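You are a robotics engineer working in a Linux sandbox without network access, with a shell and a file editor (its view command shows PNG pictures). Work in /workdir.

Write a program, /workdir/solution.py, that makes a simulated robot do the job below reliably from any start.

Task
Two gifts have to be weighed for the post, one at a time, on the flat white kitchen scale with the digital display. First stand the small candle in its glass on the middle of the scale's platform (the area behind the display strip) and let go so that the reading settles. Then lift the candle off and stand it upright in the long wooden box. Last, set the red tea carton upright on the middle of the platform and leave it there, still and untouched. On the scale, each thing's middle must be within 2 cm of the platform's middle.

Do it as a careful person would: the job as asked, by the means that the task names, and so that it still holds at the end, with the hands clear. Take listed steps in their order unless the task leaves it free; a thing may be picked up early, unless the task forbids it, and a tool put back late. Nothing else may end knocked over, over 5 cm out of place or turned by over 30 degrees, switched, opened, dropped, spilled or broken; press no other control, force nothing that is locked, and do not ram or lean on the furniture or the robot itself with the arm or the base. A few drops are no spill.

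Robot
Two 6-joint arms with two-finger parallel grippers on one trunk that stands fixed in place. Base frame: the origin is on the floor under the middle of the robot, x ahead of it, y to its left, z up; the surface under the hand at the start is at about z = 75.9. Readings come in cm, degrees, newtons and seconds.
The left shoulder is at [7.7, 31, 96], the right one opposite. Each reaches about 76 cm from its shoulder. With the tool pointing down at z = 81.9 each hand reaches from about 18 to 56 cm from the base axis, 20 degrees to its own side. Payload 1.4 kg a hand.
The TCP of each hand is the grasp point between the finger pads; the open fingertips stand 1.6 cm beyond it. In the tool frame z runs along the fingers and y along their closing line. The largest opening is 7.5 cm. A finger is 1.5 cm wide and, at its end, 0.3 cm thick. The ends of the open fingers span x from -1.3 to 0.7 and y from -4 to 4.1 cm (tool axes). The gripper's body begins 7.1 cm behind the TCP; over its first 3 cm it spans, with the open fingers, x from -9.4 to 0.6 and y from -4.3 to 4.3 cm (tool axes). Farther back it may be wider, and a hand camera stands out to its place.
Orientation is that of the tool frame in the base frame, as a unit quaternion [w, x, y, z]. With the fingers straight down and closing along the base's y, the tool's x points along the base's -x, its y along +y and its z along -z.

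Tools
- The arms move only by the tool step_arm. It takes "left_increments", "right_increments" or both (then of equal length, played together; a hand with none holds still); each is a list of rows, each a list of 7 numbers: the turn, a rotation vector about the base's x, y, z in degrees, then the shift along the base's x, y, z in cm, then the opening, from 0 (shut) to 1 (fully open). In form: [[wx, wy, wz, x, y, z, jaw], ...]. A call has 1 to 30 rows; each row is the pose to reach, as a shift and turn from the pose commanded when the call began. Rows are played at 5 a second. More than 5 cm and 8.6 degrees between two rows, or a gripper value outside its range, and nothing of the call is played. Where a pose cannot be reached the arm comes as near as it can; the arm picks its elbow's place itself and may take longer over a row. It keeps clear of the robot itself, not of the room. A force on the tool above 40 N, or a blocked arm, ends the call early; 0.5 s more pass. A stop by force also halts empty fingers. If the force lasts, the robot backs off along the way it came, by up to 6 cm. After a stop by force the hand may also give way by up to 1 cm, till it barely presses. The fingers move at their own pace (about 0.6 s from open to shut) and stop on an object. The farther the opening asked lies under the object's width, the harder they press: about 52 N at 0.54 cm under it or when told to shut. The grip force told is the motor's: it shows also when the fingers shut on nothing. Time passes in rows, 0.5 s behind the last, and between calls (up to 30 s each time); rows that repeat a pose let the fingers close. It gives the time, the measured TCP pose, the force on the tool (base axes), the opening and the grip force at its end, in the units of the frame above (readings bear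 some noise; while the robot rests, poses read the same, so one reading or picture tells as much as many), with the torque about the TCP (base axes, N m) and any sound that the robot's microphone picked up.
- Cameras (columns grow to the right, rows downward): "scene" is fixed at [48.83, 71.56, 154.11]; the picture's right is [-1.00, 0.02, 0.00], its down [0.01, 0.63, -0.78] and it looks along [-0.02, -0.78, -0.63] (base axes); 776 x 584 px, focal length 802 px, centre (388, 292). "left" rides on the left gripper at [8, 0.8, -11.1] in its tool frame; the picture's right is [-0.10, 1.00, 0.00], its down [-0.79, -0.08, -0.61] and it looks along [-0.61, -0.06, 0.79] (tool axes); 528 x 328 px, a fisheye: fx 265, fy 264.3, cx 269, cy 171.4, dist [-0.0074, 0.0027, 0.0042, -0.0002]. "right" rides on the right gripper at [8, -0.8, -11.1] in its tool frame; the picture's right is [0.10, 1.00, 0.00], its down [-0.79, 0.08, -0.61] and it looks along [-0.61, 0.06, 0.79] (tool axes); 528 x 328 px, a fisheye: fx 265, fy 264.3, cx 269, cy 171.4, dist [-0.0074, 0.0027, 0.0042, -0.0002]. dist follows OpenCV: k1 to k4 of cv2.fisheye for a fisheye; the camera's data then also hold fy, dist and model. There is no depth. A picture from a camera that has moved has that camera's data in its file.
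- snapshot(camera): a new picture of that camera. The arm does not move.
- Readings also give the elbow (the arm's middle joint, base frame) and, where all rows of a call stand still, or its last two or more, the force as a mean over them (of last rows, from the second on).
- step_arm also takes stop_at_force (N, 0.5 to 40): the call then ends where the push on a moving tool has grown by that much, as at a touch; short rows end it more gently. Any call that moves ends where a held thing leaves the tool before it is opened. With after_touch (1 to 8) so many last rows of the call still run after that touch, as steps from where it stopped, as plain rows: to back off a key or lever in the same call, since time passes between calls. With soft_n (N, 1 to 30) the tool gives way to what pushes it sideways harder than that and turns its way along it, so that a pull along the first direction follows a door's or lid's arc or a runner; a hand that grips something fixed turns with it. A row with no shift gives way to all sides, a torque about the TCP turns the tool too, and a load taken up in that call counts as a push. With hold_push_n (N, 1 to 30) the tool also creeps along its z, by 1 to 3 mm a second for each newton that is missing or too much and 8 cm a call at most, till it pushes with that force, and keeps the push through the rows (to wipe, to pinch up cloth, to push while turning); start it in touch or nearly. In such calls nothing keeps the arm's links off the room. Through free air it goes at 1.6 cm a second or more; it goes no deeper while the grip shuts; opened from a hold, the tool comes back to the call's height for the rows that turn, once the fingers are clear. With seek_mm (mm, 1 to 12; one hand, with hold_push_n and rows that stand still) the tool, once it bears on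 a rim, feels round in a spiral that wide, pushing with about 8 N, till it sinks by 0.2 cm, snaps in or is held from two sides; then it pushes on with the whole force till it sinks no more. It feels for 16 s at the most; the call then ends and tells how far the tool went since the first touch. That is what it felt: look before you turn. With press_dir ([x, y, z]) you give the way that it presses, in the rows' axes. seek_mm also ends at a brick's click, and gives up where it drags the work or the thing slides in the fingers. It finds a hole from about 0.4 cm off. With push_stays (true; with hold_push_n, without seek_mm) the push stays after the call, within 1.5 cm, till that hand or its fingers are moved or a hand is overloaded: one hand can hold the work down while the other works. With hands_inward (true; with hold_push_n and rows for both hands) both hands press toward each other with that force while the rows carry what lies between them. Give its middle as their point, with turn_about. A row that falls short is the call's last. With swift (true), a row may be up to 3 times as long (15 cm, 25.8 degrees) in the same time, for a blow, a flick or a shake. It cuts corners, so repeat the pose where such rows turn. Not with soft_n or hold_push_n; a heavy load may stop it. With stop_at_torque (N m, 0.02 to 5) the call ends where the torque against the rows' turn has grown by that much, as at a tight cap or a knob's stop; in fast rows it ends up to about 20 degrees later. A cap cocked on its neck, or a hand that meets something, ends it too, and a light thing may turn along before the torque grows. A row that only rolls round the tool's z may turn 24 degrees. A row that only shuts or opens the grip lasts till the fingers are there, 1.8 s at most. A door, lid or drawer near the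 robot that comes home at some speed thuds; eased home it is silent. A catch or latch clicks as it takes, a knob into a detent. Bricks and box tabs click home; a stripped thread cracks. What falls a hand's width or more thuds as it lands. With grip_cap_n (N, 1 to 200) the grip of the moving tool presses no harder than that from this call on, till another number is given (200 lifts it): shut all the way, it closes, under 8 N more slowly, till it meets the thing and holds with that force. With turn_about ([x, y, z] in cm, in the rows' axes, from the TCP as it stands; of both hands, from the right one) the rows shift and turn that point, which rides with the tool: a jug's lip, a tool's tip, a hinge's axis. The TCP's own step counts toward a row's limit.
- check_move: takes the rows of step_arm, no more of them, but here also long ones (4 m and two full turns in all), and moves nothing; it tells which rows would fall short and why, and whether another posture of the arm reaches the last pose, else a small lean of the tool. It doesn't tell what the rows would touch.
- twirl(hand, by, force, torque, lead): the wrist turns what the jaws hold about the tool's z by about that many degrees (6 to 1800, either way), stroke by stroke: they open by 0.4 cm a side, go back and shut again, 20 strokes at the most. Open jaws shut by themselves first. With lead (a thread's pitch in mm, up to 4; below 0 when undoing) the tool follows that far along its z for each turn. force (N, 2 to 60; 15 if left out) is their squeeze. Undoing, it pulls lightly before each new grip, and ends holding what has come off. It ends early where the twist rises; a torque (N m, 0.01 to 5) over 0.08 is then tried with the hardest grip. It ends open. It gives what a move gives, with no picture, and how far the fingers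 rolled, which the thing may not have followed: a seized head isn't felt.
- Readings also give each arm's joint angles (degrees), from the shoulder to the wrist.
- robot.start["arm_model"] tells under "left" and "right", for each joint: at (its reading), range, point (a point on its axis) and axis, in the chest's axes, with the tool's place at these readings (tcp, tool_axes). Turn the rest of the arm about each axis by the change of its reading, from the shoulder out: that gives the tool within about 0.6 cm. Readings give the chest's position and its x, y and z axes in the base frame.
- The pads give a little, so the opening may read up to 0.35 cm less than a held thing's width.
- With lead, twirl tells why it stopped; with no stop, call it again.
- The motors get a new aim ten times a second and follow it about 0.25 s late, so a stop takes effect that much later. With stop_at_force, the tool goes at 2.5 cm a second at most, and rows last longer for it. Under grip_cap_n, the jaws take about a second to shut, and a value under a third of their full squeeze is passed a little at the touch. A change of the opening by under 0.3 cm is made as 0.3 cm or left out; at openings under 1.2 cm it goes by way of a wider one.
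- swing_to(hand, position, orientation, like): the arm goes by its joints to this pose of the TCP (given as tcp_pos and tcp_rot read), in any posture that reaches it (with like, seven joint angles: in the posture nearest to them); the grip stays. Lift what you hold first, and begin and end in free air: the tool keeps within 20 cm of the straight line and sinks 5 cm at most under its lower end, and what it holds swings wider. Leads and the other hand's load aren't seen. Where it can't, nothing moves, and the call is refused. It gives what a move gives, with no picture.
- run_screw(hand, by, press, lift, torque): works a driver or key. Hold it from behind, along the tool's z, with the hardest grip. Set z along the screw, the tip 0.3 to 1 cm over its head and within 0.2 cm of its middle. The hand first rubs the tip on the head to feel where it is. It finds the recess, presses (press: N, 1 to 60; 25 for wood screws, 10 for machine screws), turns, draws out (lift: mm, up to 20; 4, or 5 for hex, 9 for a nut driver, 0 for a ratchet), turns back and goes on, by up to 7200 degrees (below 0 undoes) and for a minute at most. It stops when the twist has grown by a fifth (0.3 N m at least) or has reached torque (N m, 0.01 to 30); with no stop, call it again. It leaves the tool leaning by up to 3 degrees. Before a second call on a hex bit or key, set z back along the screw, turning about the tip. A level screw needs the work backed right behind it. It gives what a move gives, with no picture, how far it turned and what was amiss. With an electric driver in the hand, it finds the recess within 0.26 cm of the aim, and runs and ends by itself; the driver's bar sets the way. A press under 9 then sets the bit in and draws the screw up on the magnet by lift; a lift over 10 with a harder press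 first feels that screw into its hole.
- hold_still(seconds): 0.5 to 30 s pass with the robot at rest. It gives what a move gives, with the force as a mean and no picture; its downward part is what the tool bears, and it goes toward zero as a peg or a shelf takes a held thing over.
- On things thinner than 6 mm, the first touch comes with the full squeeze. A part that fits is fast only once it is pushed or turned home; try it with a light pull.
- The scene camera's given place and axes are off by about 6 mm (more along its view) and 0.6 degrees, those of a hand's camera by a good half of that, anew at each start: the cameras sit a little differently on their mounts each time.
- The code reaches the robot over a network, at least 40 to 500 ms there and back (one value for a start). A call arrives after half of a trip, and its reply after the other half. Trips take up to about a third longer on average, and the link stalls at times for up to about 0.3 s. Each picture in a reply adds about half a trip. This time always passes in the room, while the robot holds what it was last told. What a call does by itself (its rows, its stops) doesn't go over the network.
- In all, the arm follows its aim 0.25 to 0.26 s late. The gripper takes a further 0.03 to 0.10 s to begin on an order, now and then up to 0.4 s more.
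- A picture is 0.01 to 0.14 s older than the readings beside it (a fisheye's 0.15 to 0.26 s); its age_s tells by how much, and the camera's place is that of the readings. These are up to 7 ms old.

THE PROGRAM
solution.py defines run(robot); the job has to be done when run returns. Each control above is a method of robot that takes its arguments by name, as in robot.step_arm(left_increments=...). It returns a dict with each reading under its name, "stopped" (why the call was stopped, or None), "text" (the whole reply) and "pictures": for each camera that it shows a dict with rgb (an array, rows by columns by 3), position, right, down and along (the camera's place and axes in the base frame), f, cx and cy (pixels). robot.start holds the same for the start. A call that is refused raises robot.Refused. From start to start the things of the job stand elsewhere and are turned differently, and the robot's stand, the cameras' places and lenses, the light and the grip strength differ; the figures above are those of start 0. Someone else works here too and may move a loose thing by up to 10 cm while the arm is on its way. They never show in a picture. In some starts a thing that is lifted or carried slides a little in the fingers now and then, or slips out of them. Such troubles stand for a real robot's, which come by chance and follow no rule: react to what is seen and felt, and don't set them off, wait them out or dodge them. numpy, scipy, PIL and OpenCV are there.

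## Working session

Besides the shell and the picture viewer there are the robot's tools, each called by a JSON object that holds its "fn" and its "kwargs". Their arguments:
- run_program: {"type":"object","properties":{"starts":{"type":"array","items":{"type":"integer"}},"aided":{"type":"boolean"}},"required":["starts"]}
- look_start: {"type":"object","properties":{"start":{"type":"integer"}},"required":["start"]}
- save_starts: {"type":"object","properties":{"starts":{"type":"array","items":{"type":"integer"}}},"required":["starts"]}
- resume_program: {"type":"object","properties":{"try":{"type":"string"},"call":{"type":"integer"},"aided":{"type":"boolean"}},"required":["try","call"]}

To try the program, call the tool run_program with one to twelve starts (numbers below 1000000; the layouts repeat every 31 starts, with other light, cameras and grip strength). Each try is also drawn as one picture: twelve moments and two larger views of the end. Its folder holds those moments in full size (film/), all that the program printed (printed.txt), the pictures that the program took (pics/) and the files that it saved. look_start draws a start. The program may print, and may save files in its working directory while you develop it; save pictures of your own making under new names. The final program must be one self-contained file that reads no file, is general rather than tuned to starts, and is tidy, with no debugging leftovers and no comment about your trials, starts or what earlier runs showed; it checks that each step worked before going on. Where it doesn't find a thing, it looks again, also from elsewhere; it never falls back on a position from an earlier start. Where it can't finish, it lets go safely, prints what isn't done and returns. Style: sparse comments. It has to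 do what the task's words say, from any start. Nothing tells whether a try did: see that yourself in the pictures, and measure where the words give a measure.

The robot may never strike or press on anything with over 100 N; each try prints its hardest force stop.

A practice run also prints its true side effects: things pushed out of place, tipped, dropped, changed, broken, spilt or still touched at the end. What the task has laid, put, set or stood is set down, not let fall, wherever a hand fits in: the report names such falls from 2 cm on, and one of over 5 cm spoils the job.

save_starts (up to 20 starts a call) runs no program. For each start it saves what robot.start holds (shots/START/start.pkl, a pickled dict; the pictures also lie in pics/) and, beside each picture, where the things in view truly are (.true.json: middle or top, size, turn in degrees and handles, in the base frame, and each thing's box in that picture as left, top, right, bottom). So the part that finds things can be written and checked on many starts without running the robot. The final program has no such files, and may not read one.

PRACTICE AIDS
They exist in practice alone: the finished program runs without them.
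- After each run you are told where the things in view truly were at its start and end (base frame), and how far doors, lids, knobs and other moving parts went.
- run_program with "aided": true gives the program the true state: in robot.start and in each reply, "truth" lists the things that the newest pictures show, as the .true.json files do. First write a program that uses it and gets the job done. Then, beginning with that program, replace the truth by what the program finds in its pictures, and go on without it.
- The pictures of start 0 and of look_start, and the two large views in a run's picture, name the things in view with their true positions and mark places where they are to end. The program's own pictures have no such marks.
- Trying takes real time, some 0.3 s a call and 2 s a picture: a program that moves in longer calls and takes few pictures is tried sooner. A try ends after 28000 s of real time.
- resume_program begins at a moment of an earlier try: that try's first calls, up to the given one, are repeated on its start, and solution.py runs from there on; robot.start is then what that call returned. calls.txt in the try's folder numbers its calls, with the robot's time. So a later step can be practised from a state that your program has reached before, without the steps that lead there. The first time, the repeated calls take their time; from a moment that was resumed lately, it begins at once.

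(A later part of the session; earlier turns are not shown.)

```bash
cd /workdir && cat src/e_world.py src/f_arm.py
```

```text
# ---------------------------------------------------------------- where everything is

SCENE_SPREAD = (0.5, 0.5, 0.5, 0.6, 0.6, 0.6)
MOUNT_SPREAD = (0.35, 0.35, 0.35, 0.35, 0.35, 0.35)
OFFSET_SPREAD = np.array([0.7, 2.2, 2.2, 2.2, 2.2, 2.2])
PLAY_SPREAD = np.array([0.1, 0.15, 0.2, 0.3, 0.3, 0.3])
STANDING_SPREAD = np.array([0.01, 0.01, 4, 0.8, 0.8, 0.03])
NUDGE_SPREAD = np.array([0, 0, 1, 0.2, 0.2, 0])
HELD_SPREAD = np.array([1, 5, 1, 0.4, 0.05, 0.4])
SLID_SPREAD = np.array([1, 8, 1, 1.2, 0.05, 1.2])
DRIFT_PER_MISFIT = np.array([0, 0, 10, 0.8, 0.8, 0])
LINK_CORNERS = 4.5 * np.array(list(itertools.product((-1, 1), repeat=3)))
MOVED_AT_MOST = 13
TABLE_AREA = (np.array([55.0, 0.0]), 55)
CHANCE = 0.25
LANDMARKS = ("scale", "box", "carton", "tray")
TABLE_SET = ("lamp", "napkins", "shaker", "second shaker")


def nudged(pose, change):
    return Pose(pose.pos + change[3:], turn(change[:3]) @ pose.rot)


class Belief:
    """Jointly Gaussian errors, six to a name."""

    def __init__(self, names):
        self.slots = {name: np.arange(6 * i, 6 * i + 6) for i, name in enumerate(names)}
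        self.mean = np.zeros(6 * len(names))
        self.cov = np.zeros((len(self.mean),) * 2)

    def loosen(self, name, spread, keep=1.0):
        i = self.slots[name]
        self.mean[i] *= keep
        self.cov[i] *= keep
        self.cov[:, i] *= keep
        self.cov[i, i] += np.square(spread)

    def reset(self, name, spread):
        self.loosen(name, spread, keep=0)

    def twists(self, pose_at, x, names):
        """How a pose turns and how its point at the origin shifts with each error."""
        here = pose_at(x)
        twists = np.zeros((6, len(x)))
        for i in np.concatenate([self.slots[name] for name in names]):
            there = pose_at(x + 1e-3 * (np.arange(len(x)) == i))
            spin = (there.rot @ here.rot.T)[[2, 0, 1], [1, 2, 0]]
            twists[:, i] = 1e3 * np.r_[spin, there.pos - here.pos - np.cross(spin, here.pos)]
        return twists


@dataclass
class Trace:
    """A thing's outline as one picture should show it."""
    name: str
    rows: np.ndarray
    share: float
    twists: np.ndarray


class World:
    """The things' poses and the errors of cameras and joints, all estimated from pictures."""

    def __init__(self, arms):
        self.arms = arms
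        self.things = {}
        self.holder = {}
        self.posture = {side: arm.q for side, arm in arms.items()}
        self.belief = Belief(["scene", *KINDS, *(name + " misfit" for name in (*KINDS, "fingers")),
                              *(side + part for side in arms for part in (" offsets", " play", " mount"))])
        self.forget_calibration()

    def forget_calibration(self):
        self.mount_known = set()
        self.belief.reset("scene", SCENE_SPREAD)
        for side in self.arms:
            self.belief.reset(side + " offsets", OFFSET_SPREAD)
            self.belief.reset(side + " play", PLAY_SPREAD)
            self.belief.reset(side + " mount", MOUNT_SPREAD)

    def error(self, name, x=None):
        return (self.belief.mean if x is None else x)[self.belief.slots[name]]

    def play_kept(self, side, q):
        return np.exp(-length(q - self.posture[side]) / 60)

    def joint_error(self, side, q, x=None):
        return self.error(side + " offsets", x) + self.play_kept(side, q) * self.error(side + " play", x)

    def tool(self, side, q=None, x=None):
        """Where the tool truly is at these joint readings."""
        q = self.arms[side].q if q is None else q
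        return self.arms[side].chain.forward(q + self.joint_error(side, q, x))

    def readings_for(self, side, pose):
        """Joint readings at which the tool truly has this pose, and the reach to spare."""
        q, slack = self.arms[side].chain.inverse(pose)
        return q - self.joint_error(side, q - self.error(side + " offsets")), slack

    def grip(self, name, x=None):
        """A thing's pose in the frame of what carries it."""
        return nudged(self.things[name], self.error(name, x))

    def pose(self, name, x=None):
        return self.tool(self.holder[name], x=x) @ self.grip(name, x) if name in self.holder else self.grip(name, x)

    def camera(self, view, x=None):
        if view.name == "scene":
            return nudged(view.given, self.error("scene", x))
        return self.tool(view.name, view.q, x) @ nudged(view.mount, self.error(view.name + " mount", x))

    def stand(self, name, pose, spread=STANDING_SPREAD):
        self.holder.pop(name, None)
        self.things[name] = upright(*pose.pos[:2], self.ground(name, pose.pos[:2]), bearing(pose.rot[:, 0]))
        self.belief.reset(name, spread)

    def attach(self, name, side):
        self.things[name] = self.tool(side).inverse() @ self.pose(name)
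        self.holder[name] = side
        self.belief.reset(name, HELD_SPREAD)

    def ground(self, name, xy):
        """Height of what the named thing would stand on there."""
        height = np.full(np.shape(xy)[:-1], TABLE)
        for support, (half_x, half_y), power, top in SUPPORTS:
            if support in self.things and name not in ("tray", "scale", "box"):
                pose = self.pose(support)
                local = np.abs((xy - pose.pos[:2]) @ pose.rot[:2, :2]) / (half_x, half_y)
                height = np.where(np.sum(local ** power, -1) < 1, TABLE + top, height)
        return height

    def solids(self, without=()):
        return [(pose, block) for name in self.things if name not in without
                for pose in [self.pose(name)] for block in KINDS[name].blocks]

    # ------------------------------------------------------------ fitting outlines

    def view(self, camera, picture):
        """A fresh picture with the robot masked out."""
        view = View(camera, picture)
        if camera != "scene":
            arm = self.arms[camera]
            view.q, view.opening = arm.q, arm.opening
            view.mount = arm.chain.forward(arm.q).inverse() @ view.given
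        view.pose = self.camera(view)
        for side, arm in self.arms.items():
            tool, _, joints = arm.chain.frames(arm.q + self.joint_error(side, arm.q))
            for corners in hand_solids(arm.opening)[:-3 if side == camera else None]:
                view.cover(view.free, tool.place(corners), margin=5)
            if side != camera:
                for a, b in zip(joints, joints[1:5]):
                    view.cover(view.free, np.vstack([a + LINK_CORNERS, b + LINK_CORNERS]))
        return view

    def turn_to(self, view):
        """Let the joints' play change with the way that the arm has come for this picture."""
        if view.name != "scene":
            keep = self.play_kept(view.name, view.q)
            self.belief.loosen(view.name + " play", PLAY_SPREAD * np.sqrt(1 - keep ** 2), keep)
            self.posture[view.name] = view.q

    def unhidden(self, view, name, points):
        """Which points have a free line of sight to the camera."""
        free = sample(view.free, view.project(points)) > 0
        for pose, block in self.solids(without=[name]):
            if block.high > 2:
                free &= ~block.crossed(pose.local(points), pose.local(view.pose.pos))
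        return free

    def outlined(self, view, name, x):
        pose = self.tool(view.name, view.q, x) if name == "fingers" else self.pose(name, x)
        return nudged(pose, self.error(name + " misfit", x))

    def trace(self, view, name, x):
        view = view.posed(self.camera(view, x))
        pose = self.outlined(view, name, x)
        causes = ["scene"] if view.name == "scene" else [view.name + part for part in (" offsets", " play", " mount")]
        twists = -self.belief.twists(lambda y: self.camera(view, y), x, causes)
        carrier = view.name if name == "fingers" else self.holder.get(name)
        causes = [name + " misfit"] + [name] * (name != "fingers")
        causes += [carrier + " offsets", carrier + " play"] if carrier else []
        twists += self.belief.twists(lambda y: self.outlined(view, name, y), x, causes)
        if name == "fingers":
            return Trace(name, finger_outline(view.opening), 1.0, twists)
        rows = KINDS[name].outline(pose.local(view.pose.pos))
        shown = self.unhidden(view, name, pose.place(rows[:, :3]))
        return Trace(name, rows[shown], shown.sum() / max(len(rows), 1), twists)

    def projected(self, view, trace, x):
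        """Pixels and normals of a trace, and the pixels' slopes against the errors."""
        view = view.posed(self.camera(view, x))
        rows = placed_rows(self.outlined(view, trace.name, x), trace.rows)
        slopes = view.slopes(rows[:, :3])
        slopes = np.concatenate([np.cross(rows[:, None, :3], slopes), slopes], -1) @ trace.twists
        return (*view.edges(rows), slopes)

    def traces(self, view, names, x):
        return [trace for name in names for trace in [self.trace(view, name, x)] if len(trace.rows) >= 6]

    def rough_fit(self, view, traces):
        """Grid search along the ways in which the outlines are least certain, three at a time."""
        x = self.belief.mean.copy()
        values, vectors = np.linalg.eigh(self.belief.cov)
        root = vectors * np.sqrt(np.maximum(values, 0))
        tint = np.vstack([trace.rows[:, 9:] for trace in traces])
        modes = None
        for first, span in ((0, 2.8), (3, 2.8), (0, 0.7), (6, 2.8)):
            uv, normal, slopes = map(np.concatenate, zip(*(self.projected(view, t, x) for t in traces)))
            if modes is None:
                modes = root @ np.linalg.svd(slopes.reshape(-1, len(x)) @ root, full_matrices=False)[2].T
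            ways = modes[:, first:first + 3]
            shifts = slopes @ ways
            reach = span * np.percentile(length(shifts.transpose(0, 2, 1)), 90, axis=0)
            if reach.max() < 4:
                continue
            blur = max(2.0, reach.max() / 14)
            steps = np.array(list(itertools.product(*(np.linspace(-span, span, 2 * n + 1) if n else [0]
                                                      for n in (reach / blur / 1.6).round().astype(int)))))
            contrast = view.contrast(uv + np.einsum("nij,kj->kni", shifts, steps), normal, tint, blur)
            x += ways @ steps[np.argmax(sureness(contrast).sum(1) - 0.4 * np.sum(steps ** 2, 1))]
        return x

    def fine_fit(self, view, traces, x):
        """Pull the outlines onto the edges nearby; gives the errors and their covariance."""
        mean, cov = self.belief.mean, self.belief.cov
        for reach in (8, 6, 5, 4, 3, 2.5, 2):
            info, pull = np.zeros_like(cov), np.zeros_like(mean)
            for trace in traces:
                uv, normal, slopes = self.projected(view, trace, x)
                slopes = np.einsum("ni,nij->nj", normal, slopes)
                offsets = np.linspace(-reach, reach, 33)
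                contrast = view.contrast(uv + offsets[:, None, None] * normal, normal, trace.rows[:, 9:], reach / 4)
                best = np.argmax(sureness(contrast) * np.exp(-0.5 * (offsets[:, None] / reach) ** 2), 0)
                for _ in range(4):
                    near = np.clip(best + np.c_[[-1, 0, 1]], 0, 32)
                    best = np.take_along_axis(near, np.take_along_axis(contrast, near, 0).argmax(0)[None], 0)[0]
                weight = sureness(contrast[best, np.arange(len(best))]) ** 2 * (np.abs(best - 16) < 16)
                weight /= 1.5 * (1 + (3 * offsets[best] / reach) ** 2)
                info += slopes.T @ (slopes * weight[:, None])
                pull += slopes.T @ (weight * offsets[best])
            after = np.linalg.solve(np.eye(len(x)) + cov @ info, cov)
            x = mean + after @ (pull + info @ (x - mean))
        return x, (after + after.T) / 2

    def match(self, view, trace, x):
        """How well the picture bears out a trace, from 0 to 1."""
        uv, normal, _ = self.projected(view, trace, x)
        nearby = uv + np.linspace(-1.5, 1.5, 5)[:, None, None] * normal
        return float(sureness(view.contrast(nearby, normal, trace.rows[:, 9:], 1.4)).max(0).mean())

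    def attempt(self, view, names, rough=True):
        """Fit the named things; gives the errors, their covariance and the things that the picture bears out."""
        self.turn_to(view)
        for name in names:
            self.belief.reset(name + " misfit", np.repeat([4, 1], 3) * KINDS.get(name, FINGERS).misfit)
        while True:
            x, cov = self.belief.mean.copy(), self.belief.cov
            traces = self.traces(view, names, x)
            if traces and rough:
                x = self.rough_fit(view, traces)
                traces = self.traces(view, names, x)
            if traces:
                x, cov = self.fine_fit(view, traces, x)
            view.matches = {t.name: (self.match(view, t, x), t.share) for t in traces} #DEV
            names = [t.name for t in traces if self.match(view, t, x) >= KINDS.get(t.name, FINGERS).least_fit]
            if len(names) == len(traces):
                view.pose = self.camera(view, x)
                return x, cov, {t.name: t.share for t in traces}

    def fit(self, view, names=None, rough=True):
        """Learn from a picture; gives the share in view of each thing that it bears out."""
        if names is None and view.name not in ("scene", *self.mount_known) and self.fit(view, ["fingers"]):
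            self.mount_known.add(view.name)
        self.belief.mean, self.belief.cov, seen = self.attempt(view, names or list(self.things), rough)
        return seen

    # ------------------------------------------------------------ searching

    def scan(self, views, name, spots, yaws, blur_cm, hiding=False):
        """Evidence for upright poses at spots that lie close together: (evidence, x, y, yaw) each."""
        feet = np.c_[spots, self.ground(name, spots)]
        middle = feet.mean(0)
        scores = []
        for yaw in yaws:
            pose, evidence = upright(*middle, yaw), np.zeros(len(spots))
            for view in views:
                rows = KINDS[name].outline(pose.local(view.pose.pos))
                rows = placed_rows(pose, rows[::1 + len(rows) // 70])
                uv = view.project(rows[:, :3] + (feet - middle)[:, None])
                free = sample(view.free, uv) > 0
                if hiding:
                    free &= self.unhidden(view, name, rows[:, :3])
                blur = blur_cm * view.pixels_per_cm(middle)
                sure = sureness(view.contrast(uv, view.edges(rows)[1], rows[:, 9:], blur))
                evidence += np.sum((sure - CHANCE) * free, 1) / max(len(rows), 1)
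            scores.append(np.c_[evidence, spots, np.full(len(spots), yaw)])
        return np.vstack(scores)

    def polish(self, views, name, row, spacing):
        """The best pose near a scan's row."""
        yaws = row[3] + 7 * spacing * np.arange(-2, 3) if KINDS[name].period else [0]
        finer = self.scan(views, name, row[1:3] + square_grid(3, 1) * spacing, yaws, 0.8 * spacing, hiding=True)
        return finer[np.argmax(finer[:, 0])]

    def likely_spots(self, views, name, spots):
        """The spots that are in view, have the thing's colour and are not taken by another thing."""
        kind = KINDS[name]
        marks = np.c_[spots, self.ground(name, spots)] + kind.colour_at
        patch = marks[:, None] + np.vstack([np.eye(3), -np.eye(3)]) * kind.colour_spread
        likely = np.zeros(len(spots), bool)
        for view in views:
            mask = view.colour(kind.colour) if kind.colour else view.free
            likely |= sample(mask, view.project(patch)).mean(1) > 0.3
        for other in self.things:
            if other != name and other not in self.holder and not may_overlap(name, other):
                apart = KINDS[other].blocks[-1].beside(self.pose(other).local(marks))
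                likely &= apart > kind.blocks[-1].least_half() - 1.5
        return spots[likely]

    def search(self, views, name, centre, reach):
        """The best pose of a thing within reach of a point, as a scan's row."""
        kind = KINDS[name]
        step = 1.5 if kind.period else 0.8
        spots = square_grid(reach, step)
        spots = self.likely_spots(views, name, centre + spots[length(spots) <= reach])
        found = [np.zeros(4)]
        if len(spots):
            tiles = np.unique(spots // 12, axis=0, return_inverse=True)[1].ravel()
            yaws = np.arange(0, kind.period or 1, 10)
            scores = np.vstack([self.scan(views, name, spots[tiles == t], yaws, step / 2) for t in range(tiles.max() + 1)])
            while len(scores) and len(found) <= 8:
                best = scores[np.argmax(scores[:, 0])]
                scores = scores[(length(scores[:, 1:3] - best[1:3]) > 2 * step)
                                | (np.abs(wrap(scores[:, 3] - best[3], kind.period or 360)) > 25)]
                found.append(self.polish(views, name, self.polish(views, name, best, 0.4 * step), 0.15 * step))
        self.found = sorted(found, key=lambda row: -row[0]) #DEV
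        return max(found, key=lambda row: row[0])

    def find(self, views, name, spread=STANDING_SPREAD):
        """Search the whole table for a thing; the table set is looked for on its tray."""
        centre, reach = TABLE_AREA
        if name in TABLE_SET and "tray" in self.things:
            centre, reach = self.pose("tray").pos[:2], TRAY_AXES[0]
        evidence, x, y, yaw = self.search(views, name, centre, reach)
        note(f"find {name} in {[v.name for v in views]}", *self.found[:3]) #DEV
        if evidence >= KINDS[name].least_evidence:
            self.stand(name, upright(x, y, 0, yaw), spread)
        return evidence >= KINDS[name].least_evidence

    def survey(self, views):
        """Find everything afresh: large things first, to calibrate the cameras, then all in all pictures."""
        self.things.clear()
        for view in views:
            self.fit(view)
            for name in LANDMARKS:
                if name not in self.things and self.find([view], name, STANDING_SPREAD * (1, 1, 2, 5, 5, 1)):
                    if name not in self.fit(view, [name], rough=False):
                        del self.things[name]
        for view in views:
            self.attempt(view, list(self.things))
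        self.things.clear()
        for name in KINDS:
            self.find(views, name)
        self.forget_calibration()
        for view in views:
            self.fit(view)

    def in_view(self, views, name):
        return max(self.trace(view, name, self.belief.mean).share for view in views) > 0.5

    def follow(self, views, name):
        """Take a new place for a thing if the pictures speak more for it than for the old one."""
        pose = self.pose(name)
        staying = self.polish(views, name, np.r_[0, pose.pos[:2], bearing(pose.rot[:, 0])], 0.15)
        best = self.search(views, name, pose.pos[:2], MOVED_AT_MOST)
        if best[0] > max(staying[0] + 0.08, KINDS[name].least_evidence):
            note(f"MOVED {name}", staying, best) #DEV
            self.stand(name, upright(*best[1:3], 0, best[3]))

    def update(self, views, watched):
        """Follow things that have been moved, then learn from the pictures; gives each one's share in view."""
        for name in self.things:
            self.belief.loosen(name, KINDS[name].misfit * DRIFT_PER_MISFIT)
        confirmed = {name for view in views for name in self.attempt(view, list(self.things))[2]}
        for name in list(self.things):
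            if name not in self.holder and (name in watched or name not in confirmed and self.in_view(views, name)):
                self.follow(views, name)
        seen = {}
        for view in views:
            for name, share in self.fit(view).items():
                seen[name] = max(share, seen.get(name, 0))
        return seen


# ---------------------------------------------------------------- driving the soft joints

STIFFNESS = np.array([80.0, 80, 80, 10, 10, 10])  # N m per radian
FRICTION_LAG = np.array([0.2, 0.2, 0.6, 0.42, 0.3, 0.3])
SHOULDER_LAG_PER_CM = 0.0135
RESIDUAL_LIMIT = np.array([0.4, 0.8, 0.9, 1.2, 0.6, 0.6])
MAX_ROWS = 30


class Arm:
    """One arm, driven in joint readings; its aim leads by what friction and load hold back."""

    def __init__(self, robot, side):
        self.robot, self.side = robot, side
        self.chain = Chain(robot.start, side)
        self.read(robot.start)
        self.aim = self.q
        self.jaw = 1.0
        self.load = 0.0
        self.way = np.zeros(6)
        self.residual = {-1: np.zeros(6), 1: np.zeros(6)}

    def read(self, reply):
        rot = Rotation.from_quat(np.roll(reply[self.side + "_tcp_rot"], -1)).as_matrix()
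        self.q = self.chain.inverse(Pose(np.array(reply[self.side + "_tcp_pos"], float), rot))[0]
        self.opening = reply[self.side + "_grip_width"]
        self.squeeze = reply[self.side + "_grasp_force"]

    def lead(self, q, way, load):
        """How far the aim has to lie beyond joints that move this way under this load."""
        tool, axes, points = self.chain.frames(q)
        torque = np.sum(axes * np.cross(tool.pos - points, UP * load), -1) / 100
        lag = FRICTION_LAG + SHOULDER_LAG_PER_CM * length((points[4] - points[1])[:2]) * (np.arange(6) == 1)
        return np.degrees(torque / STIFFNESS) + way * lag + sum((way == w) * self.residual[w] for w in (-1, 1))

    def play(self, aims, **options):
        """Send joint aims as rows, with rows put in between where two lie too far apart."""
        poses = [self.chain.forward(self.aim)]
        for aim in aims:
            last, pose = poses[-1], self.chain.forward(aim)
            count = int(max(length(pose.pos - last.pos) / 4.8, length(turn_between(last.rot, pose.rot)) / 8.3)) + 1
            poses += [last.toward(pose, (k + 1) / count) for k in range(count)]
        for first in range(0, len(poses) - 1, MAX_ROWS):
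            origin, *part = poses[first:first + MAX_ROWS + 1]
            rows = [[*turn_between(origin.rot, p.rot).tolist(), *(p.pos - origin.pos).tolist(), self.jaw] for p in part]
            try:
                reply = self.robot.step_arm(**{self.side + "_increments": rows}, **options)
            except self.robot.Refused as refusal:
                raise Setback(f"a move was refused: {refusal}") from refusal
            self.read(reply)
            self.aim = self.chain.inverse(part[-1])[0]
            if reply["stopped"] or any("out of reach" in key for key in reply):
                self.aim, self.way = self.q, np.zeros(6)
                note("STOPPED", reply["text"]) #DEV
                raise Setback(reply["stopped"] or "the arm fell short")

    def follow(self, path, load=None, in_touch=False):
        """Go through these joint readings, taking up or giving away load on the way."""
        loads = np.linspace(self.load, self.load if load is None else load, min(len(path), 3) + 1)[1:]
        way, driven = self.way.copy(), np.zeros(6, bool)
        idle_lead = self.aim - self.q - self.lead(self.q, way, self.load)
        turning_point, aims = self.q.copy(), []
        for i, q in enumerate(path):
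            moves = np.abs(q - turning_point) > 0.03
            way[moves], turning_point[moves] = np.sign(q - turning_point)[moves], q[moves]
            driven |= moves
            self.load = loads[min(i, len(loads) - 1)]
            aims.append(self.chain.within_limits(q + self.lead(q, way, self.load) + idle_lead * ~driven))
        self.way = way
        self.play(aims + aims[-1:])
        missed = self.aim - self.q - self.lead(self.q, way, self.load)
        note(f"  follow {self.side} n={len(path)} miss", self.chain.forward(self.q).pos - self.chain.forward(path[-1]).pos, way * driven, missed, self.opening) #DEV
        if not in_touch:
            for w, residual in self.residual.items():
                residual[:] = np.clip(residual + missed * (driven & (way == w)), -RESIDUAL_LIMIT, RESIDUAL_LIMIT)

    def correct(self, shift):
        """Shift the tool a little by the three stiff joints alone."""
        tool, axes, points = self.chain.frames(self.q)
        slopes = np.radians(np.cross(axes, tool.pos - points))[:3].T
        change = np.linalg.solve(slopes.T @ slopes + 0.003 * np.eye(3), slopes.T @ shift)
        self.follow([self.q + np.r_[change, 0, 0, 0]])

    def grip(self, jaw, force=None):
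        self.jaw = jaw
        self.play([self.aim] * 4, **({"grip_cap_n": force} if force else {}))
```

```bash
cd /workdir && cat src/g_plan.py
```

```text
# ---------------------------------------------------------------- planning

STAND = (upright(0, 0, 0), Block(16, 43, 0, TABLE, 86.5))
APPROACH = 11.0
LEAST_SLACK, LEAST_ROOM, LEAST_CLEARANCE = 0.5, 2.5, -0.4
TUCK_RADIUS, TUCK_HEIGHT = 27, 103


@dataclass(frozen=True)
class Gift:
    weight: float
    squeeze: float
    widths: tuple
    grip_heights: tuple


GIFTS = {"candle": Gift(2.2, 40, (5.5, 7.3), (4.4, 5.2)), "carton": Gift(0.6, 8, (4.8, 7.0), (4.8,))}


@dataclass
class Stop:
    """A tool pose at a thing, and the way from there into the free."""
    pose: Pose
    away: np.ndarray
    cost: float

    def backed(self, distance):
        return self.pose.shifted(self.away * distance)


@dataclass
class Grasp:
    side: str
    yaw: float
    pitch: float
    height: float
    slope: float

    def stop(self, name, thing):
        """The grasp on a thing as it stands now; the carton is taken across its width."""
        yaw = self.yaw + (wrap(bearing(thing.rot[:, 0]) - self.yaw, 180) if KINDS[name].period else 0)
        return Stop(tool_pose(thing.pos + UP * self.height, yaw, self.pitch), way_out(yaw, self.slope), 0)


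def way_out(yaw, slope):
    return about_z(yaw) @ [-np.cos(np.radians(slope)), 0, np.sin(np.radians(slope))]


def heading(tool):
    return bearing(tool.rot[:, 1]) - 90


def crowding(clearance):
    return np.maximum(2.5 - clearance, 0) ** 2


class Planner:
    """Grasps, places and routes for one arm among the things as they are known now."""

    def __init__(self, world, side):
        self.world, self.side = world, side
        self.chain = world.arms[side].chain
        self.solids = {name: [(world.pose(name), block) for block in KINDS[name].blocks]
                       for name in world.things if name not in world.holder}
        self.hand = hand_balls(FULL_OPENING)

    def clearance(self, poses, balls, without=()):
        """Least gap to the surroundings at each pose."""
        points = np.array([pose.place(balls[:, :3]) for pose in poses])
        gap = points[..., 2] - TABLE
        middle = points.mean((0, 1))
        size = length(points - middle).max() + 8
        for pose, block in [STAND] + [s for name in self.solids if name not in without for s in self.solids[name]]:
            if block.distance(pose.local(middle)) < size:
                gap = np.minimum(gap, block.distance(pose.local(points)))
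        return (gap - balls[:, 3]).min(1)

    def strain(self, pose):
        """Cost of a pose for the joints; infinite where they cannot take it."""
        q, slack = self.world.readings_for(self.side, pose)
        room, slack = self.chain.room(q), min(slack, self.chain.slack(q))
        if slack < LEAST_SLACK or room < LEAST_ROOM:
            return np.inf
        return 0.5 * max(2.5 - slack, 0) ** 2 + 0.03 * max(10 - room, 0) ** 2 + ((q[4] - 90) / 60) ** 2 + (q[5] / 120) ** 2

    def rate(self, name, thing, pose, yaw, slopes):
        """The best way in and out for the hand at a thing that stands at this pose."""
        best = Stop(pose, UP, np.inf), 90
        strain = self.strain(pose)
        if strain < np.inf:
            body = self.hand[self.hand[:, 2] < -5]
            for slope in slopes:
                away = way_out(yaw, slope)
                poses = [pose.shifted(away * d) for d in (0, 2, 4.5, 7.5, APPROACH)]
                gaps = self.clearance(poses, self.hand, without=[name])
                own = min(KINDS[name].blocks[0].distance(thing.local(p.place(body[:, :3]))).min() for p in poses[:3])
                cost = strain + self.strain(poses[-1]) / 3 + crowding(gaps).mean() + crowding(gaps.min()) \
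                    + crowding(own + 1) + ((slope - slopes[0]) / 60) ** 2
                if min(gaps.min(), own) > LEAST_CLEARANCE and cost < best[0].cost:
                    best = Stop(pose, away, cost), slope
        return best

    def yaws_toward(self, point, step):
        return bearing(point[:2] - self.chain.base[:2]) + np.arange(-90, 91, step)

    def grasps(self, name, pitch, height):
        """The cheapest grasp at this pitch and height, with its cost."""
        thing = self.world.pose(name)
        yaws = bearing(thing.rot[:, 0]) + np.array([0, 180]) if KINDS[name].period else self.yaws_toward(thing.pos, 7.5)
        best = np.inf, None
        for yaw in yaws:
            stop, slope = self.rate(name, thing, tool_pose(thing.pos + UP * height, yaw, pitch), yaw, slopes_for(pitch))
            if stop.cost < best[0]:
                best = stop.cost, Grasp(self.side, yaw, pitch, height, slope)
        return best

    def placing(self, name, spots, held):
        """The cheapest way to stand a thing, held at this pose in the tool frame, on one of the spots."""
        best = Stop(None, UP, np.inf)
        load = load_balls(name, held)
        pitch = bearing(-held.rot[[2, 0], 2])
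        for spot, spot_cost in spots:
            for yaw in self.yaws_toward(spot, 15):
                pose = tool_pose(spot, yaw, pitch)
                pose = pose.shifted(spot - pose.place(held.pos))
                stop, _ = self.rate(name, pose @ held, pose, yaw, slopes_for(pitch))
                if stop.cost + spot_cost < best.cost:
                    above = [pose.shifted(UP * h) for h in (3, 6.5, self.height_to_clear(spot))]
                    gaps = np.minimum(self.clearance(above, self.hand, [name]), self.clearance(above, load, [name]))
                    stop.cost += spot_cost + crowding(gaps.min()) + self.strain(above[-1]) / 3
                    if gaps.min() > 0 and stop.cost < best.cost:
                        best = stop
        return best

    def can_stand(self, name, spot):
        """Whether the held thing hangs low over this spot and would stand clear of all else there."""
        thing = self.world.pose(name)
        stood = upright(*spot, bearing(thing.rot[:, 0])).shifted(0.5 * UP)
        return thing.pos[2] - spot[2] < 2.5 and self.clearance([stood], load_balls(name, upright(0, 0, 0)))[0] > 0.2

    def height_to_clear(self, spot):
        """How high above a spot the way down begins."""
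        in_box = "box" in self.solids and self.solids["box"][-1][1].beside(self.world.pose("box").local(spot)) < 0
        return BOX_HEIGHT + 2 if in_box else 3.5

    # ------------------------------------------------------------ routes, as lists of joint readings

    def tucked(self, azimuth, pitch=20):
        pose = tool_pose([*(self.chain.base + about_z(azimuth)[:, 0] * TUCK_RADIUS)[:2], TUCK_HEIGHT], azimuth, pitch)
        return self.chain.inverse(pose)[0]

    def straight(self, start, end):
        """Readings along a straight line between two poses."""
        count = int(max(length(end.pos - start.pos), length(turn_between(start.rot, end.rot)) / 2)) + 1
        return [self.world.readings_for(self.side, start.toward(end, (k + 1) / count))[0] for k in range(count)]

    def route_cost(self, path, balls, lingering):
        if min(self.chain.room(q) for q in path) < 1 or min(self.chain.slack(q) for q in path) < 0.15:
            return np.inf
        poses = [self.world.tool(self.side, q) for q in path]
        gaps = np.concatenate([self.clearance(poses[i:i + 8], balls) for i in range(0, len(poses), 8)])
        if gaps.min() < min(gaps[0], gaps[-1], 0.8) - 0.5:
            return np.inf
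        return crowding(gaps).sum() + lingering * crowding(gaps[-1] - 2) + 0.03 * len(path)

    def cheapest(self, paths, balls, lingering=0, favour=0):
        """The route that keeps clearest; lingering weighs its end, and the first one is favoured."""
        costs = [self.route_cost(path, balls, lingering) for path in paths]
        costs[0] -= favour
        note("  routes", np.array(costs)) #DEV
        if min(costs) == np.inf:
            raise NoWay("there is no free way for the arm")
        return paths[int(np.argmin(costs))]

    def travel(self, goal):
        """A route for the empty hand to these joint readings."""
        start, here = self.world.arms[self.side].q, self.world.tool(self.side)
        tucks = [self.tucked(self.chain.sign * q[0]) for q in (start, goal)]
        rises = [[]] + [self.straight(here, here.shifted(UP * h)) for h in (6, 14)]
        paths = [rise + joint_line([rise[-1] if rise else start, *via, goal])
                 for rise in rises for via in ([], tucks[:1], tucks[1:], tucks)]
        return self.cheapest(paths, self.hand + [0, 0, 0, 1])

    def withdrawal(self):
        """A straight way into the free for the open hand, along the gap between its fingers."""
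        here = self.world.tool(self.side)
        slopes = slopes_for(bearing(-here.rot[2, [2, 0]]))
        paths = [self.straight(here, here.shifted(way_out(heading(here), slope) * distance))
                 for slope in slopes for distance in (APPROACH, APPROACH / 2)]
        return self.cheapest(paths, self.hand, lingering=15, favour=5)

    def carry(self, name, goal):
        """A low route for a held thing to this tool pose, keeping it upright."""
        here = self.world.tool(self.side)
        balls = np.vstack([self.hand, load_balls(name, here.inverse() @ self.world.pose(name))])
        paths = []
        for rise, back in itertools.product((0, 2, 4.5, 8, 12, 16), (0, 5, 10)):
            level = max(here.pos[2], goal.pos[2]) + rise
            first = here.shifted(UP * (level - here.pos[2]) + back * way_out(heading(here), 0))
            second = goal.shifted(UP * (level - goal.pos[2]))
            paths.append(self.straight(here, first) + self.straight(first, second) + self.straight(second, goal))
        return self.cheapest(paths, balls)


def slopes_for(pitch):
    return [90 - pitch] + [slope for slope in (10, 40, 65, 90) if abs(slope - 90 + pitch) > 12]


def load_balls(name, held):
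    """Points all over a held thing, in the tool frame."""
    block = KINDS[name].blocks[0]
    points = np.array([(x * block.half_x, y * block.half_y, z) for x, y in square_grid(1, 0.5)
                       for z in (0, block.high / 2, block.high)])
    points[:, :2] -= unit(points[:, :2]) * np.maximum(block.beside(points), 0)[:, None]
    return np.c_[held.place(points), np.zeros(len(points))]


def joint_line(corners):
    return [a + (b - a) * (k + 1) / count for a, b in zip(corners, corners[1:])
            for count in [int(np.abs(b - a).max() / 1.5) + 1] for k in range(count)]


def paced(chain, start, path, speed):
    """One reading per row along a path, at up to speed cm a row, starting and ending gently."""
    path = np.array([start, *path])
    poses = [chain.forward(q) for q in path]
    gone = np.cumsum([0] + [max(length(b.pos - a.pos), length(turn_between(a.rot, b.rot)) / 2, 1e-6)
                            for a, b in zip(poses, poses[1:])])
    count = int(gone[-1] / speed) + 3
    steps = np.minimum(np.minimum(np.arange(count) + 1, count - np.arange(count) - 0.3), 3)
    marks = np.cumsum(steps) / steps.sum() * gone[-1]
    return list(np.array([np.interp(marks, gone, column) for column in path.T]).T)


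def plan_move(world, name, spots):
    """The arm and grasp that suit both where a thing stands and where it goes."""
    options = []
    for side, pitch, height in itertools.product(SIDES, range(0, 76, 5), GIFTS[name].grip_heights):
        planner = Planner(world, side)
        cost, grasp = planner.grasps(name, pitch, height)
        if grasp:
            options.append((cost + ((pitch - 25) / 40) ** 2 + 0.3 * (height - GIFTS[name].grip_heights[0]), grasp))
    best = np.inf, None
    for cost, grasp in sorted(options, key=lambda option: option[0]):
        if cost < best[0]:
            held = grasp.stop(name, world.pose(name)).pose.inverse() @ world.pose(name)
            total = cost + Planner(world, grasp.side).placing(name, spots, held).cost
            if total < best[0]:
                best = total, grasp
    note("plan", name, best) #DEV
    return best[1]
```

```bash
cd /workdir && cat src/h_job.py
```

```text
# ---------------------------------------------------------------- the job

STEPS = (("candle", "scale"), ("candle", "box"), ("carton", "scale"))
NEEDED = ("scale", "box", "carton", "candle") #DEV
PARK_AZIMUTH = 55
SETBACKS_ALLOWED, DEAD_ENDS_ALLOWED = 10, 3
BRISK, CALM, GENTLE, SLOW = 3.5, 2.0, 1.2, 0.8
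ON_MIDDLE = 1.2
SETTLING_S = 4


class Job:
    def __init__(self, robot):
        self.robot = robot
        self.arms = {side: Arm(robot, side) for side in SIDES}
        self.world = World(self.arms)
        self.left_to_do = list(STEPS)
        self.side = "left"
        self.taken_from = self.taken_width = None

    # ------------------------------------------------------------ moving the arm at work

    @property
    def arm(self):
        return self.arms[self.side]

    def tool(self):
        return self.world.tool(self.side)

    def planner(self):
        return Planner(self.world, self.side)

    def go(self, path, speed, **options):
        self.arm.follow(paced(self.arm.chain, self.arm.q, path, speed), **options)

    def travel(self, goal):
        if np.abs(goal - self.arm.q).max() > 2:
            self.go(self.planner().travel(goal), BRISK)

    def face(self, point, pitch, aside=0):
        azimuth = bearing(point[:2] - self.arm.chain.base[:2]) + aside * SIDES[self.side]
        self.travel(self.planner().tucked(azimuth, pitch))

    def park(self, sides=SIDES):
        for self.side in sides:
            self.travel(self.planner().tucked(PARK_AZIMUTH * SIDES[self.side]))

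    def reach(self, pose, within=None, **options):
        """Go straight to a pose; within gives the errors allowed along the tool's axes."""
        self.go(self.planner().straight(self.tool(), pose), SLOW, **options)
        for _ in range(3 if within else 0):
            off = pose.pos - self.tool().pos
            if np.all(np.abs(off @ pose.rot) < within):
                break
            self.arm.correct(off)

    # ------------------------------------------------------------ looking

    def picture(self, camera):
        return self.world.view(camera, self.robot.snapshot(camera=camera)["pictures"][camera])

    def look(self, watched=(), scene=False):
        views = [self.picture(camera) for camera in [self.side] + ["scene"] * scene]
        seen = self.world.update(views, watched)
        report(self, views) #DEV
        return seen

    def survey(self, needed):
        """Find all things and calibrate both arms, looking from further places while something is missing."""
        self.park()
        views = [self.picture("scene")]
        for aside in (0, 30, -30):
            for self.side in SIDES:
                for pitch in (10, 38):
                    self.face(TABLE_AREA[0], pitch, aside)
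                    views.append(self.picture(self.side))
                self.park([self.side])
            self.world.survey(views)
            report(self, views) #DEV
            if {*needed, *TABLE_SET} <= set(self.world.things):
                return
        for name in needed:
            if name not in self.world.things:
                raise NoWay(f"the {name} cannot be found")

    def locate(self, name, goal):
        """See where a thing stands now that the hand is off it, from farther back if need be."""
        for pitch in (None, 10, 38):
            if pitch:
                self.face(self.world.pose(name).pos, pitch)
            self.world.belief.loosen(name, NUDGE_SPREAD)
            if name in self.look((name, goal), scene=True):
                return
        self.survey((name, goal))

    def spots(self, goal):
        """Where a thing may be stood, each place with its cost."""
        pose = self.world.pose(goal)
        if goal == "scale":
            return [(pose.place(PLATFORM_MIDDLE), 0)]
        return [(pose.place([x, 0, BOX_FLOOR]), (x / 7) ** 2) for x in (0, -3, 3, -6, 6)]

    def is_at(self, name, goal):
        place = self.world.pose(goal).local(self.world.pose(name).pos)[:2]
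        if goal == "scale":
            return length(place - PLATFORM_MIDDLE[:2]) < ON_MIDDLE
        return bool(np.all(np.abs(place) < np.subtract(BOX_INSIDE, CANDLE_RADIUS - 1)))

    # ------------------------------------------------------------ picking up

    def close_in(self, name, grasp):
        """Bring the open fingers round a thing, measuring it afresh at each step."""
        world = self.world
        planned = {other: world.pose(other) for other in world.things}
        self.travel(world.readings_for(self.side, grasp.stop(name, planned[name]).backed(APPROACH))[0])
        for step in range(8):
            world.belief.loosen(name, NUDGE_SPREAD)
            if name not in self.look([name], scene=step == 0):
                raise Setback(f"the {name} is not where it was")
            if any(length(world.pose(other).pos - pose.pos) > 2 for other, pose in planned.items()):
                raise Setback("something has been moved")
            stop = grasp.stop(name, world.pose(name))
            off = self.tool().local(stop.pose.pos)
            note("off", off) #DEV
            if np.all(np.abs(off) < (0.6, 0.4, 0.6)):
                return stop
            to_go, askew = length(off), abs(off[1]) > 0.15 and step < 4
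            if to_go > 7.5:
                self.reach(stop.backed(6), within=(0.6, 0.3, 0.6))
            elif to_go > 4 or to_go > 2 and askew:
                self.reach(stop.backed(3), within=(0.5, 0.1, 0.5))
            else:
                self.reach(stop.pose, within=(0.45, 0.35, 0.45))
        raise Setback(f"the fingers do not get round the {name}")

    def holds(self, name):
        narrowest, widest = GIFTS[name].widths
        return self.arm.squeeze > 2 and narrowest < self.arm.opening < widest

    def check_hold(self, name):
        if not self.holds(name) or abs(self.arm.opening - self.taken_width) > 0.35:
            raise Setback(f"the {name} does not sit in the fingers")

    def pick(self, name, grasp):
        self.park([side for side in SIDES if side != grasp.side])
        self.side = grasp.side
        stop = self.close_in(name, grasp)
        self.arm.grip(0, GIFTS[name].squeeze)
        self.taken_from, self.taken_width = self.world.pose(name).pos, self.arm.opening
        self.check_hold(name)
        self.world.attach(name, self.side)
        self.reach(self.tool().shifted(1.5 * UP + stop.away), load=GIFTS[name].weight)
        self.check_hold(name)
        self.look()

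    # ------------------------------------------------------------ setting down

    def hover(self, name, spots):
        """Carry the held thing over the best of the spots; gives that spot and the tool's turn there."""
        planner, held = self.planner(), self.world.grip(name)
        stop = planner.placing(name, spots, held)
        if stop.cost == np.inf:
            raise NoWay(f"there is no room to set the {name} down")
        spot = stop.pose.place(held.pos)
        self.go(planner.carry(name, stop.pose.shifted(UP * planner.height_to_clear(spot))), CALM)
        self.check_hold(name)
        return Pose(spot, stop.pose.rot)

    def bring(self, name, goal):
        """Carry the held thing over its place and measure both again from there."""
        world = self.world
        before = world.pose(goal)
        target = self.hover(name, self.spots(goal))
        world.belief.loosen(name, HELD_SPREAD)
        seen = self.look([goal], scene=True)
        if name not in seen:
            raise Setback(f"the {name} has shifted in the fingers")
        if goal not in seen:
            raise NoWay(f"the {goal} is not where it was")
        if length(world.pose(goal).pos - before.pos) > 1.5:
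            raise Setback(f"the {goal} has been moved")
        return Pose(world.pose(goal).place(before.local(target.pos)), target.rot)

    def below(self, name):
        """The spot right under the held thing, and the tool's present turn."""
        foot = self.world.pose(name).pos
        return Pose(np.r_[foot[:2], self.world.ground(name, foot[:2])], self.tool().rot)

    def set_down(self, name, target):
        """Lower the held thing till its support has the weight, then let go."""
        pose = target.shifted(-target.rot @ self.world.grip(name).pos)
        if self.tool().pos[2] > pose.pos[2] + 0.8:
            self.reach(pose.shifted(0.8 * UP), within=(0.4, 0.3, 0.4))
            self.check_hold(name)
        for depth in (0.5, 1.1, 1.7, 2.3):
            self.reach(pose.shifted(-depth * UP), load=0, in_touch=True)
            note("down", depth, self.tool().pos - pose.pos) #DEV
            if self.tool().pos[2] - pose.pos[2] > 0.3 - depth:
                break
        self.let_go(name)

    def let_go(self, name):
        if name in self.world.holder:
            self.world.stand(name, self.world.pose(name))
        self.arm.load = 0
        if self.arm.jaw < 1:
            self.arm.grip(1)
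        planner = self.planner()
        if planner.clearance([self.tool()], planner.hand)[0] < 3:
            self.go(planner.withdrawal(), GENTLE)

    # ------------------------------------------------------------ the steps

    def recover(self, name, goal, setback):
        """Get back to a known state: the thing either stands free or hangs measured in the fingers."""
        if name in self.world.holder and self.holds(name):
            self.taken_width = self.arm.opening
            self.world.belief.loosen(name, SLID_SPREAD)
            self.look(scene=True)
            if self.planner().can_stand(name, self.below(name).pos):
                self.set_down(name, self.below(name))
            elif isinstance(setback, NoWay):
                self.set_down(name, self.hover(name, [(self.taken_from, 0)]))
            else:
                return
        else:
            self.let_go(name)
        if isinstance(setback, NoWay):
            self.survey((name, goal))
        elif name in self.world.things:
            self.locate(name, goal)

    def attempt(self, name, goal):
        if name not in self.world.things or goal not in self.world.things:
            self.survey((name, goal))
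        if name not in self.world.holder:
            grasp = plan_move(self.world, name, self.spots(goal))
            if grasp is None and self.is_at(name, goal):
                return
            if grasp is None:
                raise NoWay(f"no arm can take the {name} to the {goal}")
            self.pick(name, grasp)
        self.set_down(name, self.bring(name, goal))
        self.locate(name, goal)
        if not self.is_at(name, goal):
            raise Setback(f"the {name} does not stand where it should")

    def transfer(self, name, goal):
        """Move a thing onto the scale or into the box, starting over after each setback."""
        setbacks = []
        while len(setbacks) < SETBACKS_ALLOWED and sum(isinstance(s, NoWay) for s in setbacks) < DEAD_ENDS_ALLOWED:
            try:
                if setbacks:
                    self.recover(name, goal, setbacks[-1])
                return self.attempt(name, goal)
            except Setback as setback:
                print(f"Setback: {setback}")
                note(f"AGAIN {setback}") #DEV
                setbacks.append(setback)
        raise setbacks[-1]

    def do(self):
        self.survey({name for step in STEPS for name in step})
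        for name, goal in STEPS:
            self.transfer(name, goal)
            if goal == "scale":
                self.robot.hold_still(seconds=SETTLING_S)
            self.left_to_do.pop(0)

    def finish(self):
        """Stand down whatever is still held, and take the hands away."""
        name = self.left_to_do[0][0] if self.left_to_do else None
        if name in self.world.holder and self.holds(name):
            self.taken_width = self.arm.opening
            with suppress(Setback):
                self.set_down(name, self.hover(name, [(self.taken_from, 0)]))
        if name in self.world.holder and self.holds(name):
            with suppress(Setback):
                self.set_down(name, self.below(name))
        with suppress(Setback):
            self.let_go(name)
            self.park()


def run(robot):
    job = Job(robot)
    try:
        job.do()
    except Setback as setback:
        print(f"Giving up: {setback}")
    finally:
        job.finish()
    for name, goal in job.left_to_do:
        print(f"Not done: the {name} {'on the scale' if goal == 'scale' else 'in the box'}")
```

```bash
cd /workdir && cat dev/lag.py dev/ev.py dev/s.sh dev/sub.py; cat runs/009_start17/printed.txt | tail -20; ls runs/009_start17
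```

```text
exec(open('/workdir/dev/new.py').read())
def moves(run):
    L=log_of(run); st=L[0][1]; out=[]
    P=lambda r,k:Pose(np.array(r[k+'_tcp_pos'],float),Rotation.from_quat(np.roll(r[k+'_tcp_rot'],-1)).as_matrix())
    ch={k:Chain(st,k) for k in SIDES}; cmd={k:P(st,k) for k in SIDES}; q={k:ch[k].inverse(cmd[k])[0] for k in SIDES}
    for i,(m,r) in enumerate(L):
        if m!='step_arm': continue
        k='left' if 'left_increments' in r['kw'] else 'right'; rows=np.array(r['kw'][k+'_increments'])
        aims=np.array([ch[k].inverse(cmd[k])[0]]+[ch[k].inverse(Pose(cmd[k].pos+x[3:6],turn(x[:3])@cmd[k].rot))[0] for x in rows])
        cmd[k]=Pose(cmd[k].pos+rows[-1,3:6],turn(rows[-1,:3])@cmd[k].rot); now=ch[k].inverse(P(r,k))[0]
        stop=bool(r['stopped']) or any('out of reach' in x for x in r)
        if stop: cmd[k]=P(r,k)
        tool,ax,pt=ch[k].frames(now)
        out.append(dict(run=run,i=i,side=k,aims=aims,q0=q[k],q=now,stop=stop,w=r[k+'_grip_width'],tcp=tool.pos,reach=length((pt[4]-pt[1])[:2]),arm=np.sum(ax*np.cross(tool.pos-pt,UP),-1)/100))
        q[k]=now
    return out
if __name__=='__main__':
    M=[m for r in sorted(glob.glob('runs/00[789]*')) for m in moves(os.path.basename(r))]
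    pickle.dump(M,open('/tmp/moves.pkl','wb')); print(len(M))
    ims=[]
    for j in range(6):
        P=[]
        for m in M:
            if m['stop'] or m['w']<7.4 or m['tcp'][2]<84.5: continue
            d=m['q'][j]-m['q0'][j]; P.append((np.sign(d)*np.log10(1+abs(d)*10),np.clip(m['aims'][-1,j]-m['q'][j],-2,2),(255,0,0) if m['aims'][-1,j]>m['aims'][-3 if len(m['aims'])>2 else 0,j] else (0,0,255),0))
        ims.append(plot(P,'j%d'%j))
    cv2.imwrite('/tmp/v/a.png',np.vstack([np.hstack(ims[:3]),np.hstack(ims[3:])]))
exec(open('/workdir/dev/new.py').read())
def digest(run):
    L=log_of(run); last={}; print('==',run)
    notes={}
    for l in open(f'/workdir/runs/{run}/dev.txt'):
        if l.startswith('[') and any(k in l for k in ('AGAIN','MOVED','SOUND','Traceback','find scale in [\'scene\']')): notes.setdefault(int(l[1:].split()[0]),[]).append(l.split('] ',1)[1].strip()[:110])
    prev=None; held=None
    for i,(k,r) in enumerate(L):
        now={NAMES[t['name']]:t for t in r.get('truth',[]) if t['name'] in NAMES and 'centre' in t}
        w={s:r.get(s+'_grip_width') for s in SIDES}
        if w['left'] is not None:
            h=[s for s in SIDES if 4<w[s]<7.3]; was=held; held=h[0] if h else None
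        else: was=held
        for n,t in now.items():
            if n in last:
                d=np.array(t['centre'])-last[n]['centre']; dy=wrap(t['yaw']-last[n]['yaw'])
                if (length(d)>.35 or abs(dy)>4 or abs(t['tilt']-last[n]['tilt'])>2) and (not (held and was and n in GIFTS) or t['tilt']>3): print('  ',i,k,n,last[n]['centre'],'->',t['centre'],'dyaw',dy,'tilt',t['tilt'],'held' if held else '')
            last[n]=t
        if was and not held:
            pan=[t for t in r.get('truth',[]) if t['name']=='kitchen scale pan']
            for n in GIFTS:
                if n in last and pan and length(np.subtract(last[n]['centre'],pan[0]['top'])[:2])<6: print('  ',i,n,'on scale, off by %.1f'%length(np.subtract(last[n]['centre'],pan[0]['top'])[:2]))
        for x in notes.get(i,[]): print('  ',i,x)
for r in sys.argv[1:]: digest(os.path.basename(r))
#!/bin/bash
# short digest of a try
grep -vE "routes|follow|^\S+ \S+ +view|find |     (scale|box|carton|candle) |^(left|right|chest)" /workdir/runs/$1/dev.txt | cut -c1-200
def sub(f,a,b,n=1):
    f='/workdir/src/'+f; s=open(f).read(); assert s.count(a)==n,(f,a,s.count(a)); open(f,'w').write(s.replace(a,b))
Setback: stopped in row 11 (left hand): the held thing left the tool; the commanded pose is now the measured one
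Setback: the candle is not where it was
Setback: the candle is not where it was
Setback: the candle is not where it was
Setback: the candle is not where it was
Setback: the candle is not where it was
Setback: the candle is not where it was
Setback: the candle is not where it was
Setback: the candle is not where it was
Setback: the candle is not where it was
Giving up: the candle is not where it was
Not done: the candle in the box
Not done: the carton on the scale
calls 128 cpu 126
calls.txt
dev.txt
film
film.png
log.pkl
pics
printed.txt
solution.py
v00.jpg
v01.jpg
v02.jpg
v03.jpg
v04.jpg
v05.jpg
v06.jpg
v07.jpg
v08.jpg
v09.jpg
v10.jpg
v11.jpg
v12.jpg
v13.jpg
v14.jpg
v15.jpg
v16.jpg
v17.jpg
v18.jpg
v19.jpg
v20.jpg
v21.jpg
v22.jpg
v23.jpg
v24.jpg
v25.jpg
v26.jpg
v27.jpg
v28.jpg
v29.jpg
v30.jpg
v31.jpg
v32.jpg
v33.jpg
v34.jpg
v35.jpg
v36.jpg
v37.jpg
v38.jpg
v39.jpg
v40.jpg
v41.jpg
v42.jpg
v43.jpg
v44.jpg
v45.jpg
v46.jpg
v47.jpg
v48.jpg
v49.jpg
v50.jpg
v51.jpg
v52.jpg
v53.jpg
v54.jpg
v55.jpg
v56.jpg
v57.jpg
v58.jpg
v59.jpg
v60.jpg
v61.jpg
v62.jpg
v63.jpg
v64.jpg
v65.jpg
v66.jpg
v67.jpg
```

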